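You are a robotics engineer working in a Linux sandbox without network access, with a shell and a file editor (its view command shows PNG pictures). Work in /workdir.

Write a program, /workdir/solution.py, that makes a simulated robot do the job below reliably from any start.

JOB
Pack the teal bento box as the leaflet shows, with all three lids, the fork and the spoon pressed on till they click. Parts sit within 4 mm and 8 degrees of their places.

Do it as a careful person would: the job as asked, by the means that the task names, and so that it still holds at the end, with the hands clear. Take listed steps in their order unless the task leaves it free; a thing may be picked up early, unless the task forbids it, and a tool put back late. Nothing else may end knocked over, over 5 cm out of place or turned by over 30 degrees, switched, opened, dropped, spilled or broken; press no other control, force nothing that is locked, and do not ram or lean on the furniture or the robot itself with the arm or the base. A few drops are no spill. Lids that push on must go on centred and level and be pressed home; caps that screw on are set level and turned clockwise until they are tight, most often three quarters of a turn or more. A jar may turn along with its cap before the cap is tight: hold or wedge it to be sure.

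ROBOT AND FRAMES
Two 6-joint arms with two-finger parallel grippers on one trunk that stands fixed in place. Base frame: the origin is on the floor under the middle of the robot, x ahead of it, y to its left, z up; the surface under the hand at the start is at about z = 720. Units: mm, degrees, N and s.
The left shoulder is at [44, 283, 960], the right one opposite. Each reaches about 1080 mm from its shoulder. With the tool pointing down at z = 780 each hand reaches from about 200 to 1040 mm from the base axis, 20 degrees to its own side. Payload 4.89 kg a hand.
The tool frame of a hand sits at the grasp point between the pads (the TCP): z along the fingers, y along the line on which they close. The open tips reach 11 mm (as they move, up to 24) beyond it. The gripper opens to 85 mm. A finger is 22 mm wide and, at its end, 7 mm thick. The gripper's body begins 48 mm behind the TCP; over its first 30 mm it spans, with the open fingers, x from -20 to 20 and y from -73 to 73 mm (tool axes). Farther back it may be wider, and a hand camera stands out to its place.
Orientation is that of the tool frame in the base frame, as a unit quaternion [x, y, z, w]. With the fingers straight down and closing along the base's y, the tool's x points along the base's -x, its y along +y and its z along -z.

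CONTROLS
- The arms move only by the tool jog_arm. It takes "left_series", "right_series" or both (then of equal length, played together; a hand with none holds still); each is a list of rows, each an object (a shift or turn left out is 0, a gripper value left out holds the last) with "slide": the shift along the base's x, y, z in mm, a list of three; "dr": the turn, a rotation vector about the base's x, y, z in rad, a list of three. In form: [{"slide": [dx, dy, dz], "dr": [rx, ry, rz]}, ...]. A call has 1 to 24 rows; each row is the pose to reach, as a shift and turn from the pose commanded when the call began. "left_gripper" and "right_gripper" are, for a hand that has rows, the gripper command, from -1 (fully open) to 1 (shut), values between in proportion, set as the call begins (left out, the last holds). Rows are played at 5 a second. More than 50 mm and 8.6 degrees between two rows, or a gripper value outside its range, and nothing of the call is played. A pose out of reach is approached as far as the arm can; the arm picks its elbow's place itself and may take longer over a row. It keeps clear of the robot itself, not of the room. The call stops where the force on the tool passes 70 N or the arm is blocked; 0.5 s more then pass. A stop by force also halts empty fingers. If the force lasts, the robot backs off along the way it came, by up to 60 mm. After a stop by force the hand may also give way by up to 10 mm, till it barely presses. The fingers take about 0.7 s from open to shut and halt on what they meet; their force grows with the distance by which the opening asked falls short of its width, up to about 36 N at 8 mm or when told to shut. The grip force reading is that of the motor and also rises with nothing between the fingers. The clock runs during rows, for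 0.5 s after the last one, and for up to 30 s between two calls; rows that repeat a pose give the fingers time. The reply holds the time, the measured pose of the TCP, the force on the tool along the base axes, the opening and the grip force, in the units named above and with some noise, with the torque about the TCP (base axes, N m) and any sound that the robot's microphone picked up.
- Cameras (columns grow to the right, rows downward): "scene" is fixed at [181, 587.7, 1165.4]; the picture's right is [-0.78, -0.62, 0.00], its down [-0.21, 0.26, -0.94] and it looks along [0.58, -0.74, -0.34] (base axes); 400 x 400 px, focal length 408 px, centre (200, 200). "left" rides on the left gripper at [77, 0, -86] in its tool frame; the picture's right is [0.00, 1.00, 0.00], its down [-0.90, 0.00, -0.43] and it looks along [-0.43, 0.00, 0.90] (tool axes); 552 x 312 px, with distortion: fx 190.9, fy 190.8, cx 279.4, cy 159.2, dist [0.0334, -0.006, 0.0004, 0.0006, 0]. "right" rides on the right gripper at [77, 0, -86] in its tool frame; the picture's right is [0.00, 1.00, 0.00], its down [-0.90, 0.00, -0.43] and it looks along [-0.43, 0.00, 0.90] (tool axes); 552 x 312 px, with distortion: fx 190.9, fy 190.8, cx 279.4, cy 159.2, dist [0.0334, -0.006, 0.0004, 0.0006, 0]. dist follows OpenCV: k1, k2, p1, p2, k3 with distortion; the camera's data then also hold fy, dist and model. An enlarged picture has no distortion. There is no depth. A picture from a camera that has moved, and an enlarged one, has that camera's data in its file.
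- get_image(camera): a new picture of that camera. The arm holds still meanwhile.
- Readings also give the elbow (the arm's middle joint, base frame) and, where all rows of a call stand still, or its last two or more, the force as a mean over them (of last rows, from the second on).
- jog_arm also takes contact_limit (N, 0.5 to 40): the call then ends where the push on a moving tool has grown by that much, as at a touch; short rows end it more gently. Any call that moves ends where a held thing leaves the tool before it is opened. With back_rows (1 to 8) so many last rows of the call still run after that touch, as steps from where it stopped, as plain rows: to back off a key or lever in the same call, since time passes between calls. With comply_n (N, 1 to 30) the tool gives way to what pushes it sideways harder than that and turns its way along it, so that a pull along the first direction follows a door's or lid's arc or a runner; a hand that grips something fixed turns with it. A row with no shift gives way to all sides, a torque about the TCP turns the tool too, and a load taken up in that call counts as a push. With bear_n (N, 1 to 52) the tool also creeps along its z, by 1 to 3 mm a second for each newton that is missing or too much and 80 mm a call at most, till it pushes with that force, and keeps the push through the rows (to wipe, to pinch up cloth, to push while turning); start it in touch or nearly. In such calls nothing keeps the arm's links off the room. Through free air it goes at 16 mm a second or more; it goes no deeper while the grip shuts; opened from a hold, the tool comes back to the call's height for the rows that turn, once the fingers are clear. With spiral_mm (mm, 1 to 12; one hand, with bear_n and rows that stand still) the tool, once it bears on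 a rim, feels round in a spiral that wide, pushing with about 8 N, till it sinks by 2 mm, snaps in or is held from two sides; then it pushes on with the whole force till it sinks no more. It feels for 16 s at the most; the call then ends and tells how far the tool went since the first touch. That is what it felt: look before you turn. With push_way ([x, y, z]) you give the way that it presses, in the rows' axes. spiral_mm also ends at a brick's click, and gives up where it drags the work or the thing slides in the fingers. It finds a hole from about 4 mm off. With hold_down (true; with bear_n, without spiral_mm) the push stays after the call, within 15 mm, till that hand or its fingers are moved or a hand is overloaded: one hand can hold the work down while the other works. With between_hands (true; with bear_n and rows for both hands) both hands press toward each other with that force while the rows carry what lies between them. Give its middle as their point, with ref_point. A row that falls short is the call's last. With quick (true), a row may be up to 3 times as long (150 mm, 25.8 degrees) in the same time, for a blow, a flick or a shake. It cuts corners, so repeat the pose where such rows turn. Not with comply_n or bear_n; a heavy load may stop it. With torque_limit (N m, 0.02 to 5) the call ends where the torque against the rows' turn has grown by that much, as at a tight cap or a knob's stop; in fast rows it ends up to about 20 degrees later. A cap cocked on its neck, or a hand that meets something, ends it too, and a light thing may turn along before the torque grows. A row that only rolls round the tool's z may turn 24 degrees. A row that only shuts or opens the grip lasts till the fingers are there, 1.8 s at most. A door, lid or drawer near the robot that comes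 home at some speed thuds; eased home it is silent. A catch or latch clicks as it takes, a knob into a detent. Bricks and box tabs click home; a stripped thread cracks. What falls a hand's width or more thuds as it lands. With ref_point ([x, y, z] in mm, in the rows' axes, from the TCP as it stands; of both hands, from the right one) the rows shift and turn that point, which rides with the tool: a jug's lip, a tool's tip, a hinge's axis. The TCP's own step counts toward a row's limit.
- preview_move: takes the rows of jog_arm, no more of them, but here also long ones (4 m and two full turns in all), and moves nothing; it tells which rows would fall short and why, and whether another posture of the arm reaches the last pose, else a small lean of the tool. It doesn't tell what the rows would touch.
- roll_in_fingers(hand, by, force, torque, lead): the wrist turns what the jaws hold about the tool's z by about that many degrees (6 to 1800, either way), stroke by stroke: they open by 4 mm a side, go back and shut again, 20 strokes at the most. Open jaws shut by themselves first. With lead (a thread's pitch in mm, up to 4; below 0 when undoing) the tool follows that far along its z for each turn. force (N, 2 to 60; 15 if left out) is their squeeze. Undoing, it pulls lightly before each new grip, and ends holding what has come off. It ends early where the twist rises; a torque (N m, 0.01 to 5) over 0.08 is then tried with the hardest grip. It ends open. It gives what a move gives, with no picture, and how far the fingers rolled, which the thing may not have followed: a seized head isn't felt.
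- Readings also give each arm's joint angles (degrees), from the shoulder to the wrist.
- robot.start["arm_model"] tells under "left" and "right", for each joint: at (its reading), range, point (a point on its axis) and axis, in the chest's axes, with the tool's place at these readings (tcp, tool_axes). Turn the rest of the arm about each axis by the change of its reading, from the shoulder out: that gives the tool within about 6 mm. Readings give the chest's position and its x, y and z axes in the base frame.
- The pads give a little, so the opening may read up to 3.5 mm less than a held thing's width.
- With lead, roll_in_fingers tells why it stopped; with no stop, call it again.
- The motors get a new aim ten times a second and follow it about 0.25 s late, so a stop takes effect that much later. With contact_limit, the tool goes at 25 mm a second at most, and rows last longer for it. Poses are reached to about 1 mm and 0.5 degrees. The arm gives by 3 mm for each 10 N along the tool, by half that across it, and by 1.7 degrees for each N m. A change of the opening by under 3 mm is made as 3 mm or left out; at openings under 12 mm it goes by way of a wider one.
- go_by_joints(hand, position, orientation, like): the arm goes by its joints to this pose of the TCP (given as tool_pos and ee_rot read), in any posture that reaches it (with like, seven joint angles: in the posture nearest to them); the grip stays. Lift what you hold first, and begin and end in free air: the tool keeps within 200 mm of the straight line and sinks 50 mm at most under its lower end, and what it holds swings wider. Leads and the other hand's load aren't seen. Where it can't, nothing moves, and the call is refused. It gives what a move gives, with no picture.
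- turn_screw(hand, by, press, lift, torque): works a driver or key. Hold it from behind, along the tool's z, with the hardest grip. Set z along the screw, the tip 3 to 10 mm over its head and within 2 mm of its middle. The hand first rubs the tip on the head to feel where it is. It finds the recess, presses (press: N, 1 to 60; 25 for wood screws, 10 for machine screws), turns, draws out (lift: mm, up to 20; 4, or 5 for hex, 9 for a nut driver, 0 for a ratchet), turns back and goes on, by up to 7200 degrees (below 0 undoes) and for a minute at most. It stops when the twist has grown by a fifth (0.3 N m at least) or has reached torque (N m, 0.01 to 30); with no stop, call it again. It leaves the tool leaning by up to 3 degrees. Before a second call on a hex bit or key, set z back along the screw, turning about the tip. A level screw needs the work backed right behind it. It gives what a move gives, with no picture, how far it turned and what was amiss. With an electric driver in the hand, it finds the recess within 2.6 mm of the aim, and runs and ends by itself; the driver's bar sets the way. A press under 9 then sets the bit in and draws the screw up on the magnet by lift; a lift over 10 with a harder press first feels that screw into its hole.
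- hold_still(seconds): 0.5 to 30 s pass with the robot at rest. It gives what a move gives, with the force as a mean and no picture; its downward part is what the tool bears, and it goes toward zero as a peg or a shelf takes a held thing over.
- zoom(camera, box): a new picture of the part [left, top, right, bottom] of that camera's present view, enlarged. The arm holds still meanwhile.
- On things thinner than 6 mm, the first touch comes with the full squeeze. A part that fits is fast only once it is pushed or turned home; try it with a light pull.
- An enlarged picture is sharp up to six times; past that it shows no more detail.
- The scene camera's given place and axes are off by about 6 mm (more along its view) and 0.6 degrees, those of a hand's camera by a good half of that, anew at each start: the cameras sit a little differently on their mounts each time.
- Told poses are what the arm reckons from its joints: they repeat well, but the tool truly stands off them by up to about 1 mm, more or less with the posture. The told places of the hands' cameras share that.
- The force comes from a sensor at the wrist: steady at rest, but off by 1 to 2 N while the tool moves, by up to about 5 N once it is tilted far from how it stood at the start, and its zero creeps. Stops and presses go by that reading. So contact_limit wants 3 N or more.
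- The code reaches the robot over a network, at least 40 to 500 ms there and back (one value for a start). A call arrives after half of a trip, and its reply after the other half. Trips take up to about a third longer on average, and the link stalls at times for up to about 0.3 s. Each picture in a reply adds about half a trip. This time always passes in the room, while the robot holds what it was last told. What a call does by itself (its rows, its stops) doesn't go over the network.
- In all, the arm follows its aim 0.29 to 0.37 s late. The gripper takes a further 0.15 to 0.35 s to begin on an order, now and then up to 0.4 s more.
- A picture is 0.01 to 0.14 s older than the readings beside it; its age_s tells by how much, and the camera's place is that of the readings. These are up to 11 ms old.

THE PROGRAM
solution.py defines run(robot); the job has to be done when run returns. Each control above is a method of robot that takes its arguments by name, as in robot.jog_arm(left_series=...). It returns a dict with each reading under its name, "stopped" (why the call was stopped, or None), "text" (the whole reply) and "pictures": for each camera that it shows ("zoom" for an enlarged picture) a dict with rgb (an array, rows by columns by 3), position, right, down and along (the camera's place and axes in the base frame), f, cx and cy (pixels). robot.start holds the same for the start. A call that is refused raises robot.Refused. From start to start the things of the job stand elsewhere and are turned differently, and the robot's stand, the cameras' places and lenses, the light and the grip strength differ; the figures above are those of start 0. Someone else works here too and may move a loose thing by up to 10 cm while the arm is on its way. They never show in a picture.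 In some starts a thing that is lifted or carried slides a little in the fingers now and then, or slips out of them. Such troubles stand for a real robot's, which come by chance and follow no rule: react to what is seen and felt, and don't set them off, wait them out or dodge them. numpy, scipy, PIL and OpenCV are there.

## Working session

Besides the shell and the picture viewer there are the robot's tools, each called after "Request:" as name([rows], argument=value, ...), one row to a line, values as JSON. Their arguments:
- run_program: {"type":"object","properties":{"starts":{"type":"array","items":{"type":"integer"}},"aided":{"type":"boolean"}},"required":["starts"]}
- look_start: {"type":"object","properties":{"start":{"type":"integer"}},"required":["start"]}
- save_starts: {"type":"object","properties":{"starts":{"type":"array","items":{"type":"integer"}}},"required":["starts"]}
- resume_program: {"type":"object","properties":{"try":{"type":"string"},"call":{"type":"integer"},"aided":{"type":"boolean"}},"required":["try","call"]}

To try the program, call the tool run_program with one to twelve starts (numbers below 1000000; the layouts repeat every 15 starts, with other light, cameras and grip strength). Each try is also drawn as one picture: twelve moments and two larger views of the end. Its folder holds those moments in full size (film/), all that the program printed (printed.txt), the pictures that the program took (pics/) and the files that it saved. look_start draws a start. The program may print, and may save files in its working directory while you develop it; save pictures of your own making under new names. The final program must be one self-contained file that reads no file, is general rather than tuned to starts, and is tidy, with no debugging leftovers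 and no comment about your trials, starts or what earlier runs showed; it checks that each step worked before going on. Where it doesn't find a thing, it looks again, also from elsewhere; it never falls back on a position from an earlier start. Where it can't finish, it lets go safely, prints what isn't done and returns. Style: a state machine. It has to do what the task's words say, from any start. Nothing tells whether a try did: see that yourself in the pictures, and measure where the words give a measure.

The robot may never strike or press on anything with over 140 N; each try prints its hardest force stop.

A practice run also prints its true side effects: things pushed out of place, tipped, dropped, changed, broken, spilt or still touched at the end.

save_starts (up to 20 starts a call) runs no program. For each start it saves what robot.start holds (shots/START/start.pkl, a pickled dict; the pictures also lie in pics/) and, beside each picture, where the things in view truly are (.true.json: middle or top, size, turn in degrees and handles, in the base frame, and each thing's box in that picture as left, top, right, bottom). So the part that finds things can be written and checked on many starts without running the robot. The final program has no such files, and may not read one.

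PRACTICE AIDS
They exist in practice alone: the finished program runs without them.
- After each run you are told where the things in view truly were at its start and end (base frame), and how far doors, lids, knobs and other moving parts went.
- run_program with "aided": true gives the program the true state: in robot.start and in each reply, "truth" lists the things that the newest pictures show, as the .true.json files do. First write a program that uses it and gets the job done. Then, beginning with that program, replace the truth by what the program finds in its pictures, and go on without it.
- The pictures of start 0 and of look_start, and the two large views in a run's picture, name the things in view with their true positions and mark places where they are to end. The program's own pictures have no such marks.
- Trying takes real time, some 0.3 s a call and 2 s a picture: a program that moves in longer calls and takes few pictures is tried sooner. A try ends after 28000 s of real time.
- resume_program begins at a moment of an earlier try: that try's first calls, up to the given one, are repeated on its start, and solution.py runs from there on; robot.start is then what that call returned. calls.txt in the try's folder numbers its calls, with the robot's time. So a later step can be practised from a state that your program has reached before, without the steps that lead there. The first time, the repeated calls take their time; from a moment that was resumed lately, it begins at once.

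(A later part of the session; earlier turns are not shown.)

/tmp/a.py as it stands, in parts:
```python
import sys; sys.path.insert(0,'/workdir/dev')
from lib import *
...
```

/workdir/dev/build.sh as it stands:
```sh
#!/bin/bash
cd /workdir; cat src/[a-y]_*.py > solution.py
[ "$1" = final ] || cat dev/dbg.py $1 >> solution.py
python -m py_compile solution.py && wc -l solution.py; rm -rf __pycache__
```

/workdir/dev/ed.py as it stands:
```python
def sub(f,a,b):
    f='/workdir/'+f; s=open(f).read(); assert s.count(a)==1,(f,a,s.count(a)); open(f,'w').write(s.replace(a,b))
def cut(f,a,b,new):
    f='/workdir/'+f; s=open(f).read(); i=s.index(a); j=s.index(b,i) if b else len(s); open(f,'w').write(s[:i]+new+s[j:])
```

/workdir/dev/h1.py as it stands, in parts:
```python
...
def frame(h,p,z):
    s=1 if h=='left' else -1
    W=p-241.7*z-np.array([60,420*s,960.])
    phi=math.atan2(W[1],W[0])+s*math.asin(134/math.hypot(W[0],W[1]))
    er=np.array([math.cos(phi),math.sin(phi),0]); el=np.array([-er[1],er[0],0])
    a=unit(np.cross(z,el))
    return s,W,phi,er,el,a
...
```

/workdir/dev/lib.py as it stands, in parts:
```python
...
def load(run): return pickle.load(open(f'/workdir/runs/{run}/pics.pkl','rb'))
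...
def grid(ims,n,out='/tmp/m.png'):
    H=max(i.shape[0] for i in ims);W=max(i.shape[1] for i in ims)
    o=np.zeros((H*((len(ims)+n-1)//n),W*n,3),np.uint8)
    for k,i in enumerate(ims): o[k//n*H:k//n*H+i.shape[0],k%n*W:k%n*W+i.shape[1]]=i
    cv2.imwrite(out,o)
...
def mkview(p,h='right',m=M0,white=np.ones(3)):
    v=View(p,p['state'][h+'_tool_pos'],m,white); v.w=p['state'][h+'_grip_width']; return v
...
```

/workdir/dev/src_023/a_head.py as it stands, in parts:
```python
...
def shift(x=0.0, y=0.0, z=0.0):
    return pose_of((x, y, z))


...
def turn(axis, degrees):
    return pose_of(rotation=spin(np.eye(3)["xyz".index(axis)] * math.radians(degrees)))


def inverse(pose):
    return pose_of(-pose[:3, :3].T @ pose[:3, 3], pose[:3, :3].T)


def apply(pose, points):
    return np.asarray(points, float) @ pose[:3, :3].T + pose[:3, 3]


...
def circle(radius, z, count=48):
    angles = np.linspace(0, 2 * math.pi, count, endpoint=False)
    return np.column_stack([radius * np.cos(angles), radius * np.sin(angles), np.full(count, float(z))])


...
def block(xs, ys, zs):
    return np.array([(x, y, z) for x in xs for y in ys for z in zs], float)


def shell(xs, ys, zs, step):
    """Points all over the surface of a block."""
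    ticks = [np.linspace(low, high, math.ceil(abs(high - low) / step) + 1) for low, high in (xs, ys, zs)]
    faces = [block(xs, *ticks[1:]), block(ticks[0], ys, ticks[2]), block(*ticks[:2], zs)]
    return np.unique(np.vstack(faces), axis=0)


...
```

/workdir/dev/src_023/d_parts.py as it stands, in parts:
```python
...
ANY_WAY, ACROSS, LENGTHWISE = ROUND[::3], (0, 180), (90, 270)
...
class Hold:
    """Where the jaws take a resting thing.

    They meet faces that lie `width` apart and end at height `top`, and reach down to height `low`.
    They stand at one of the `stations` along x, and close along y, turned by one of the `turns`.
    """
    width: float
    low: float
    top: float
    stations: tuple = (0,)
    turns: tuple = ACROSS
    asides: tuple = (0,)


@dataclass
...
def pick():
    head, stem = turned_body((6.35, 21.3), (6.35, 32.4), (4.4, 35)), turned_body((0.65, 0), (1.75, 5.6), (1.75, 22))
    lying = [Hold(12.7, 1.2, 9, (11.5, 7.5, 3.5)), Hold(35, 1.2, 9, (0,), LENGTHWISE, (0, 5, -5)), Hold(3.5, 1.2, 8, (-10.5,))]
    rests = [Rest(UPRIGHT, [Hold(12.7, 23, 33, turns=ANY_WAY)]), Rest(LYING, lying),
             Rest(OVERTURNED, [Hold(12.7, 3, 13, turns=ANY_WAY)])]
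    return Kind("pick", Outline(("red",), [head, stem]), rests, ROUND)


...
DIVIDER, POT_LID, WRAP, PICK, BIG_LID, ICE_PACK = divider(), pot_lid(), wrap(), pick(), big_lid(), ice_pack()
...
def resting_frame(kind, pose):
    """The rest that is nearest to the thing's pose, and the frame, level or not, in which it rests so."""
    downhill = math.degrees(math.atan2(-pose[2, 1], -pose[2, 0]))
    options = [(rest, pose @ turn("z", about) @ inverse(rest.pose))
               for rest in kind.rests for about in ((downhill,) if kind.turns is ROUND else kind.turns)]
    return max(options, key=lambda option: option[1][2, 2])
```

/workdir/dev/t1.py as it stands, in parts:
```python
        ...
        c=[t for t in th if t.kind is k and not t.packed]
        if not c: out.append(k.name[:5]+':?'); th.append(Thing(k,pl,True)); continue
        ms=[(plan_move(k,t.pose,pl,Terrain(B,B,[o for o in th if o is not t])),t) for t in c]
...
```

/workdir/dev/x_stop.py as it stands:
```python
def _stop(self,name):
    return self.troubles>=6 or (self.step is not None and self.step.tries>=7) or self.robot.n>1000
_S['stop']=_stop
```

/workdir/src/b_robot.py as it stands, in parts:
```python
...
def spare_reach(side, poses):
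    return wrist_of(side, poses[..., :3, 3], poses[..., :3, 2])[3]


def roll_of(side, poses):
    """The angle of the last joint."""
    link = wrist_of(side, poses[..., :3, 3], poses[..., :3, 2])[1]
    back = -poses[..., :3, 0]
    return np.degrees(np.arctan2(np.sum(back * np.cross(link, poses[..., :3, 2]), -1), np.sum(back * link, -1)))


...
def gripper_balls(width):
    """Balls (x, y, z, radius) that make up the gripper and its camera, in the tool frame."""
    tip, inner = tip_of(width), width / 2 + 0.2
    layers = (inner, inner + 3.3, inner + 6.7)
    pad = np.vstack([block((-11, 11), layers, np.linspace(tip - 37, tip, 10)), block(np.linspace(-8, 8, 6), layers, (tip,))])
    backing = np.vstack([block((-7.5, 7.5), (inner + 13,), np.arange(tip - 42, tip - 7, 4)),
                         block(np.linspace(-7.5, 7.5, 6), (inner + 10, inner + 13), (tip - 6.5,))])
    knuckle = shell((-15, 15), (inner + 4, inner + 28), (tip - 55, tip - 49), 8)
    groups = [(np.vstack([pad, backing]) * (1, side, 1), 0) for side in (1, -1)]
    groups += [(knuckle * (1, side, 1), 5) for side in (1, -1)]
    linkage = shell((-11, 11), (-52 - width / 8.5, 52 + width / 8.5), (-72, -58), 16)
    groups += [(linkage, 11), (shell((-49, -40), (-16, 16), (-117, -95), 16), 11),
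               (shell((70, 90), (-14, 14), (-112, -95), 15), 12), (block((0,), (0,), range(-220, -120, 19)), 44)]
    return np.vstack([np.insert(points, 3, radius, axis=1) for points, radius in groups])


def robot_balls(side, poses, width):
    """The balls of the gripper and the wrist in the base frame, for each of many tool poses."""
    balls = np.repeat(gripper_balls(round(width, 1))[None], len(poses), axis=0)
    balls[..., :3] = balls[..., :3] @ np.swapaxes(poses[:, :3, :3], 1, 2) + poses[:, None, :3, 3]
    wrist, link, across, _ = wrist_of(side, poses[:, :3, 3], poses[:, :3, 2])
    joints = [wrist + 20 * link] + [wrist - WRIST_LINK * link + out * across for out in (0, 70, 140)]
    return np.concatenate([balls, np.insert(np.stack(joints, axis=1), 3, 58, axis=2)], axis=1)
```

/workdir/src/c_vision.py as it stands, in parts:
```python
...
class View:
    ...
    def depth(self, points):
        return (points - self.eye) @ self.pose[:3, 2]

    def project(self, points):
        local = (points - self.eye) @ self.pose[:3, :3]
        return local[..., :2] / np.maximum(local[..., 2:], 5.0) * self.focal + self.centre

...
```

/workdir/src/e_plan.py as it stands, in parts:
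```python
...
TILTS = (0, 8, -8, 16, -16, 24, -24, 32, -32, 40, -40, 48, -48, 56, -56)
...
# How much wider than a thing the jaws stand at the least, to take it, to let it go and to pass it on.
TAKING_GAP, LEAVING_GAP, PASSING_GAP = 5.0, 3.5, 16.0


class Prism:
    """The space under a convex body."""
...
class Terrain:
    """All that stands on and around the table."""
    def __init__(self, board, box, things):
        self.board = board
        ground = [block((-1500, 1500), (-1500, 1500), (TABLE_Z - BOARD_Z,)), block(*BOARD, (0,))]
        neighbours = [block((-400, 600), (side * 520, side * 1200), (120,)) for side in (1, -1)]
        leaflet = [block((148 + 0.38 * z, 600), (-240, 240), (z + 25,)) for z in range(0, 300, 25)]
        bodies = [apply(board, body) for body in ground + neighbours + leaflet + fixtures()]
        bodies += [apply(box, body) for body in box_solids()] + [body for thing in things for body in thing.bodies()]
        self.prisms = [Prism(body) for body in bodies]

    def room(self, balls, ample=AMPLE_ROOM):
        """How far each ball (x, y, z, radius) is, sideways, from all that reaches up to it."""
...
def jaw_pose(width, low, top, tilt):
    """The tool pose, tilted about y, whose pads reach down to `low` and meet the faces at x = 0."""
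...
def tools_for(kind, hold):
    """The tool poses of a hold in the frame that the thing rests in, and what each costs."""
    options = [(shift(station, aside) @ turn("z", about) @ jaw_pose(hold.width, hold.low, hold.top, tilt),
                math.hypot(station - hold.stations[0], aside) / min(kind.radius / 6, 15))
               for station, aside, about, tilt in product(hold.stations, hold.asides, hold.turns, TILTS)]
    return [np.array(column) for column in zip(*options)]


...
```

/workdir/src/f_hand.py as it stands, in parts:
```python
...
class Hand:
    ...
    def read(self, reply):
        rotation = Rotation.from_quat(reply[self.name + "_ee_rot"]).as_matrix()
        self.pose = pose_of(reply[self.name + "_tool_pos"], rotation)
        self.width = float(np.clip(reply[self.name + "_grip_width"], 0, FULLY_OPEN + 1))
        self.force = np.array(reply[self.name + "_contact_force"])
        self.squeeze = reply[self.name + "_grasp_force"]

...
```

```bash
cd /workdir && cat > /tmp/e.py <<'E'
import sys; sys.path.insert(0,'/workdir/dev')
from ed import *
sub('src/e_plan.py','''        leaflet = [block((148 + 0.38 * z, 600), (-240, 240), (z + 25,)) for z in range(0, 300, 25)]
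''','''        leaflet = [apply(shift(x=157) @ turn("z", about), block((0.55 * low, 400), (-255, 255), (high,)))
                   for low, high in zip(LEAFLET_STEPS, LEAFLET_STEPS[1:]) for about in (7, -7)]
''')
sub('src/e_plan.py','''TAKING_GAP, LEAVING_GAP, PASSING_GAP = 5.0, 3.5, 16.0
''','''TAKING_GAP, LEAVING_GAP, PASSING_GAP = 5.0, 3.5, 16.0
# The leaflet leans back behind the board. It is kept clear of as if it were a stair with these heights.
LEAFLET_STEPS = (-9, 20, 45, 65, 80, 100, 130, 180, 240, 300)
''')
sub('src/e_plan.py','''    options = [(shift(station, aside) @ turn("z", about) @ jaw_pose(hold.width, hold.low, hold.top, tilt),
                math.hypot(station - hold.stations[0], aside) / min(kind.radius / 6, 15))
               for station, aside, about, tilt in product(hold.stations, hold.asides, hold.turns, TILTS)]
''','''    axis = shift(z=hold.width / 2)
    options = [(shift(station, aside) @ axis @ turn("x", roll) @ inverse(axis) @ turn("z", about)
                @ jaw_pose(hold.width, hold.low, hold.top, tilt),
                math.hypot(station - hold.stations[0], aside) / min(kind.radius / 6, 15))
               for station, aside, roll, about, tilt in product(hold.stations, hold.asides, hold.rolls, hold.turns, TILTS)]
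''')
sub('src/d_parts.py','''    They stand at one of the `stations` along x, and close along y, turned by one of the `turns`.
''','''    They stand at one of the `stations` along x, and close along y, turned by one of the `turns`.
    Round a lying cylinder they may lean sideways by one of the `rolls`.
''')
sub('src/d_parts.py','''    asides: tuple = (0,)
''','''    asides: tuple = (0,)
    rolls: tuple = (0,)
''')
sub('src/d_parts.py','''    lying = [Hold(12.7, 1.2, 9, (11.5, 7.5, 3.5)), Hold(35, 1.2, 9, (0,), LENGTHWISE, (0, 5, -5)), Hold(3.5, 1.2, 8, (-10.5,))]
''','''    lying = [Hold(12.7, 1.2, 9, (11.5, 7.5, 3.5)), Hold(12.7, 3.3, 8, (11.5, 7.5), rolls=(7, -7)),
             Hold(35, 1.2, 9, (0,), LENGTHWISE, (0, 5, -5)), Hold(3.5, 1.2, 8, (-10.5,))]
''')
E
python /tmp/e.py; python /tmp/a.py | tail -9; grep -n "leaflet" src/g_find.py
```

```text
12.7 1 8 room -15.2 tilt 32 ball [167.48 150.06 230.32] 58.0 tool [  -3.5   -19.69 -241.7 ]
12.7 -1 30 room -5.8 tilt 40 ball [76.8   8.44 45.89] 5.0 tool [  0.   -29.05 -25.32]
12.7 1 44 room -5.6 tilt 25 ball [78.37 61.79 44.75] 5.0 tool [ -7.5   37.05 -25.32]
12.7 -1 40 room -4.0 tilt 33 ball [75.03 12.48 51.01] 5.0 tool [  7.5   37.05 -25.32]
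35 1 21 room -1.6 tilt 8 ball [ 82.35 -21.87  49.74] 5.0 tool [ 15.   -48.2  -27.08]
35 -1 34 room -5.8 tilt 16 ball [ 76.79 -14.07  49.82] 5.0 tool [ -7.5   42.2  -27.08]
3.5 1 4 room -9.5 tilt 32 ball [163.53 135.88 230.45] 58.0 tool [  -3.14  -19.75 -241.7 ]
3.5 -1 12 room -6.0 tilt 16 ball [78.02 -8.73 52.92] 5.0 tool [ 15.    23.2  -31.23]
None
278:        self.leaflet = (cells[..., 0] > 185) & (np.abs(cells[..., 1]) < 250)
287:        return footprint([apply(inverse(self.board), body) for body in bodies], self.leaflet.shape, self.origin)
290:        """How much of the colours lies at that height over each cell, known things and the leaflet aside."""
296:        colour = total / weight * ~self.leaflet
```

```bash
cd /workdir && cat > /tmp/c.py <<'E'
exec(open('/tmp/a.py').read().split("for t in th:\n  if")[0])
t=[t for t in th if t.kind is PICK and not t.packed][0]
T=Terrain(B,s['box'],[o for o in th if o is not t]); rest,frame=resting_frame(PICK,t.pose); h=rest.holds[1]
tools,base=tools_for(PICK,h); O=list(product(h.stations,h.asides,h.rolls,h.turns,TILTS))
for side in(1,-1):
    P=frame@tools; reach=np.minimum(spare_reach(side,P),spare_reach(side,shift(z=45)@P)); roll=abs(roll_of(side,P))
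    BB=robot_balls(side,P,17.7); R=T.room(BB)
    for i,o in enumerate(O):
        if o[0]==11.5 and abs(o[-1])<=24 and reach[i]>-15 and roll[i]<166:
            b=BB[i][R[i].argmin()]; print(side,o[2:],'reach %.0f roll %.0f room %.1f'%(reach[i],roll[i],R[i].min()),apply(inverse(B),b[:3]).round(),b[3])
E
python /tmp/c.py | tail -n +6
```

```text
1 (-7, 0, 0) reach 28 roll 89 room -5.8 [77. 57. 48.] 5.0
1 (-7, 0, 8) reach 32 roll 87 room -6.3 [78. 63. 52.] 5.0
1 (-7, 0, -8) reach 22 roll 92 room -6.0 [77. 29. 49.] 5.0
1 (-7, 0, 16) reach 34 roll 85 room -6.0 [77. 58. 47.] 5.0
1 (-7, 0, -16) reach 16 roll 94 room -6.1 [78. 33. 50.] 5.0
1 (-7, 0, 24) reach 35 roll 82 room -5.6 [78. 62. 45.] 5.0
1 (-7, 0, -24) reach 8 roll 96 room -5.8 [77. 28. 49.] 5.0
1 (-7, 180, 0) reach 28 roll 91 room -5.8 [77. 57. 48.] 5.0
1 (-7, 180, 8) reach 22 roll 88 room -6.0 [77. 29. 49.] 5.0
1 (-7, 180, -8) reach 32 roll 93 room -6.3 [78. 63. 52.] 5.0
1 (-7, 180, 16) reach 16 roll 86 room -6.1 [78. 33. 50.] 5.0
1 (-7, 180, -16) reach 34 roll 95 room -6.0 [77. 58. 47.] 5.0
1 (-7, 180, 24) reach 8 roll 84 room -5.8 [77. 28. 49.] 5.0
1 (-7, 180, -24) reach 35 roll 98 room -5.6 [78. 62. 45.] 5.0
-1 (7, 0, -24) reach -2 roll 56 room -4.6 [76. 14. 51.] 5.0
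-1 (7, 180, 24) reach -2 roll 124 room -4.6 [76. 14. 51.] 5.0
-1 (-7, 0, -8) reach -2 roll 54 room -6.0 [77. 29. 49.] 5.0
-1 (-7, 0, -16) reach 20 roll 55 room -6.1 [78. 33. 50.] 5.0
-1 (-7, 0, -24) reach 40 roll 56 room -5.8 [77. 28. 49.] 5.0
-1 (-7, 180, 8) reach -2 roll 126 room -6.0 [77. 29. 49.] 5.0
-1 (-7, 180, 16) reach 20 roll 125 room -6.1 [78. 33. 50.] 5.0
-1 (-7, 180, 24) reach 40 roll 124 room -5.8 [77. 28. 49.] 5.0
```

```bash
cd /workdir && cat > /tmp/e.py <<'E'
import sys; sys.path.insert(0,'/workdir/dev')
from ed import *
sub('src/b_robot.py','''    knuckle = shell((-15, 15), (inner + 4, inner + 28), (tip - 55, tip - 49), 8)
''','''    knuckle = np.vstack([block(np.linspace(-14, 14, 5), (inner + 7.5,), (tip - 44.5, tip - 54)),
                         block((-8, 0, 8), (inner + 17,), (tip - 48,)), block((-8, 0, 8), (inner + 26,), (tip - 51, tip - 59))])
''')
sub('src/b_robot.py','(knuckle * (1, side, 1), 5)','(knuckle * (1, side, 1), 5.6)')
E
python /tmp/e.py; python /tmp/a.py | tail -9; cat > /tmp/d.py <<'E'
import sys; sys.path.insert(0,'/workdir/dev')
from lib import *
P=load('008_start0'); ims=[]
for k,p in P.items():
    if k[0]=='g':
        v=mkview(p); im=(np.clip(v.rgb**0.5,0,1)*255).astype('u1')[...,::-1].copy()
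        b=gripper_balls(round(v.w,1)); b=b[b[:,3]==5.6]
        for c in apply(v.tool,b[:,:3]):
            cv2.circle(im,tuple(int(x) for x in v.project(c)),int(5.6*v.focal/v.depth(c)),(0,0,255),1)
        ims.append(im); print(k,v.w)
grid(ims[:6],3)
E
python /tmp/d.py
```

```text
12.7 1 8 room -15.2 tilt 32 ball [167.48 150.06 230.32] 58.0 tool [  -3.5   -19.69 -241.7 ]
12.7 -1 30 room -3.8 tilt 32 ball [74.2  21.34 50.37] 5.6 tool [  0.   -35.05 -27.32]
12.7 1 44 room -4.8 tilt 11 ball [79.85 27.66 47.85] 5.6 tool [  8.    26.05 -24.32]
12.7 -1 40 room -5.5 tilt 17 ball [79.12 24.65 46.87] 5.6 tool [  8.    26.05 -24.32]
35 1 21 room 4.7 tilt 8 ball [ 89.3  -21.76  52.7 ] 5.6 tool [  8.   -46.2  -29.08]
35 -1 34 room -5.6 tilt 24 ball [79.01  0.37 49.84] 5.6 tool [-14.    27.7  -32.08]
3.5 1 4 room -9.5 tilt 32 ball [163.53 135.88 230.45] 58.0 tool [  -3.14  -19.75 -241.7 ]
3.5 -1 12 room -5.2 tilt 16 ball [79.41 -0.13 48.12] 5.6 tool [  8.    24.2  -24.23]
(np.float64(22.003830019559615), 1, 35, np.float64(4.699508238644421), True, np.float64(8.000000000000574), np.float64(1.873891474755039))
g0 85.1
g5 64.3
g10 42.2
g13 30.4
g16 17.3
g20 0.0
```

View /tmp/m.png

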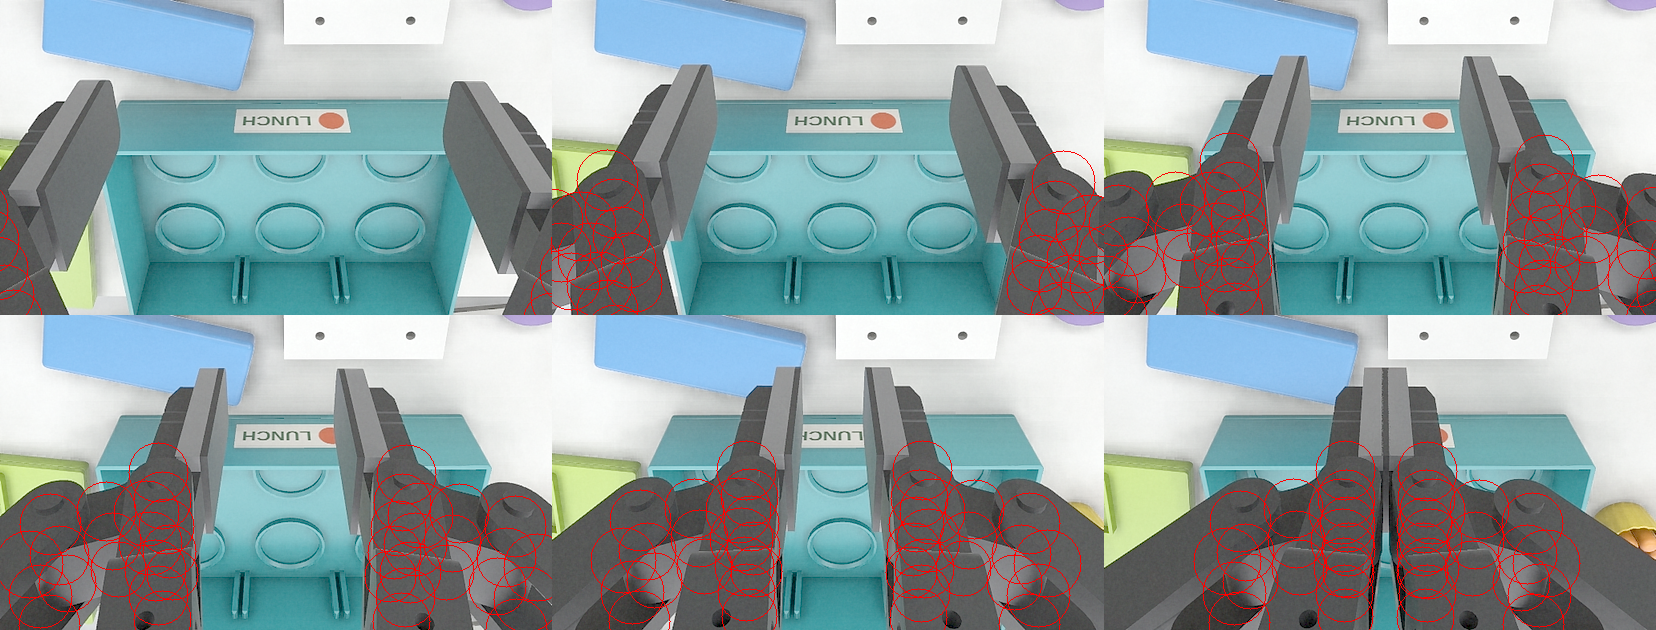

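```bash
cd /workdir && cat > /tmp/e.py <<'E'
import sys; sys.path.insert(0,'/workdir/dev')
from ed import *
sub('src/b_robot.py','block((-8, 0, 8), (inner + 26,), (tip - 51, tip - 59))','block((-9, 0, 9), (inner + 26.5,), (tip - 50, tip - 59))')
E
python /tmp/e.py; python /tmp/a.py | tail -1; sed -i 's/Thing(k,pl,True)/Thing(k,pl,False,True)/; s/,3))/,4))/g; s/24\.3/26/g' dev/t1.py; (python dev/t1.py 0 1 2 3 4 5 6 7 > /tmp/o1 &  python dev/t1.py 8 9 10 11 12 13 14 > /tmp/o2; wait); cat /tmp/o1 /tmp/o2 | sed -E 's/\[[^]]*\]//; s/(divid|peppe|tofu |pot l|carro|brocc|wrap|big l|ice p|fork|spoon)://g' | cut -c1-230
```

```text
(np.float64(22.85395983436182), 1, 35, np.float64(3.7445039983151904), True, np.float64(8.000000000000574), np.float64(1.873891474755039))
0  67s R5/24/14.0 L4/16/14.0 R7/16/4.2 L11/16/2.3 R9/0/2.3 R10/0/2.3 R5/0/4.2 R6/0/4.2 R4/0/6.6 R4/0/6.6 pick:L20s/0/14.0 pick:R21s/0/14.0 R3/0/14.0 R9/8/5.0 R6/8/4.5 R6/8/4.1
1  57s L7/24/14.0 L4/16/14.0 R9/24/3.7 L11/16/2.3 R9/0/2.3 R10/8/2.1 R5/0/4.2 L9/8/2.6 R4/8/6.1 L4/0/6.4 pick:L20s/0/14.0 pick:L20s/0/14.0 R3/0/14.0 R5/8/5.0 R6/8/4.5 R6/8/4.1
2  43s L3/0/14.0 L3/0/14.0 L7/16/4.2 L5/0/4.7 R9/0/2.3 L8/0/2.3 L6/0/4.2 L5/0/4.2 L4/0/6.6 R4/0/6.6 pick:L18/34/13.9 pick:R23s/1/14.0 R3/0/14.0 R5/0/5.0 R6/8/4.5 L6/8/4.1
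3  63s L3/8/14.0 L3/0/14.0 L7/16/4.2 L9/16/4.2 R9/0/2.3 R8/0/2.3 R6/8/3.4 L5/0/4.2 L4/0/6.6 R4/0/6.6 pick:L16/34/14.0 pick:R16/34/14.0 R3/0/14.0 R5/0/5.0 R6/8/4.5 R6/8/4.1
4  52s L4/16/14.0 L3/8/14.0 L8/24/3.7 L7/8/3.2 R9/0/2.3 L12/8/1.4 L8/16/2.9 L5/0/4.2 L5/8/5.1 L4/0/6.4 pick:L16/34/14.0 pick:L22s/0/14.0 R3/0/14.0 R7/16/5.0 R6/8/4.5 R6/8/4.1
5  41s L7/32/14.0 L5/16/14.0 L11s/16/14.0 L12/24/1.8 R10/8/2.1 R14/16/1.8 R8/16/2.9 L10/8/2.6 R7/24/4.6 R5/8/4.8 pick:R16/34/14.0 pick:L21s/2/14.0 R4/16/14.0 R12/32/5.0 R6/0/4.5 R6/8/4.1
6  35s R13/32/11.2 L9/32/14.0 R5/0/4.7 R5/0/4.7 R9/0/2.3 L16s/32/14.0 R7/8/3.4 R9/16/2.9 R6/8/6.1 R5/8/6.1 pick:R16/34/14.0 pick:R23s/1/14.0 R3/0/14.0 R8/8/5.0 R6/8/4.5 R6/8/4.1
7  32s L10/32/14.0 L6/24/14.0 R13/32/3.5 L10s/24/14.0 R9/8/2.1 R10/8/2.1 R9/16/2.9 R12/24/2.8 R6/16/5.0 L6/8/4.8 pick:R16/34/14.0 pick:R20s/0/14.0 R3/8/14.0 R10/24/5.0 R6/8/4.5 R6/8/4.1
8  61s L3/0/14.0 L3/8/14.0 R5/0/4.7 L7/16/4.2 R9/0/2.3 L8/0/2.3 L6/0/4.2 L5/0/4.2 L4/0/6.6 L4/0/6.4 pick:R16/34/14.0 pick:L21s/0/14.0 R3/0/14.0 R5/0/5.0 R6/8/4.5 L6/8/4.1
9  63s L5/24/14.0 L4/16/14.0 L12/32/3.5 L11/16/2.3 R12/16/1.8 L13s/0/14.0 L10/24/2.8 L8/8/2.6 L7/16/3.8 L4/0/6.4 pick:L20s/0/14.0 pick:R20s/0/14.0 R10s/8/14.0 R17/32/5.0 R6/8/4.5 R6/0/4.1
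10  69s L4/16/14.0 L3/8/14.0 L8/24/3.7 L7/8/3.2 R9/0/2.3 R8/0/2.3 L8/16/2.9 L5/0/4.2 L5/8/5.1 L4/0/6.4 pick:L15/34/14.0 pick:R16/34/14.0 R3/0/14.0 R9/16/5.0 R6/8/4.5 R6/8/4.1
11  33s L7/32/14.0 L5/16/14.0 R8/24/3.7 L12/24/1.8 R9/8/2.1 R9/0/2.3 R8/16/2.9 L10/8/2.6 R7/24/4.6 L5/8/4.8 pick:L20s/0/14.0 pick:R21s/16/14.0 R4/16/14.0 R12/32/5.0 R6/0/4.5 R6/8/4.1
12  46s L3/0/14.0 L3/0/14.0 L6/16/4.2 L5/0/4.7 R9/0/2.3 L8/0/2.3 R5/0/4.2 L5/0/4.2 L4/0/6.6 R4/0/6.6 pick:L20s/0/14.0 pick:L22s/2/14.0 R3/0/14.0 R5/0/5.0 R6/8/4.5 L6/8/4.1
13  53s L4/16/14.0 L3/8/14.0 R8/24/3.7 L8/8/3.2 R9/0/2.3 R8/0/2.3 R5/0/4.2 L6/0/4.2 R4/8/6.1 L4/0/6.4 pick:L20s/0/14.0 pick:L23s/1/14.0 R3/0/14.0 R5/0/5.0 R6/8/4.5 R6/8/4.1
14  27s L3/0/14.0 L3/0/14.0 L5/8/4.3 L8/16/4.2 R9/0/2.1 L8/0/2.3 L5/0/4.2 L5/0/4.2 L4/0/6.6 L4/0/6.6 pick:R16/34/14.0 pick:? R3/0/14.0 L5/0/5.0 R6/8/4.5 L6/8/4.1
```

```bash
cd /workdir && sed -i 's/troubles>=6/troubles>=12/; s/tries>=7/tries>=9/; s/n>1000/n>1100/' dev/x_stop.py && dev/build.sh dev/x_stop.py
```

```text
2115 solution.py
```

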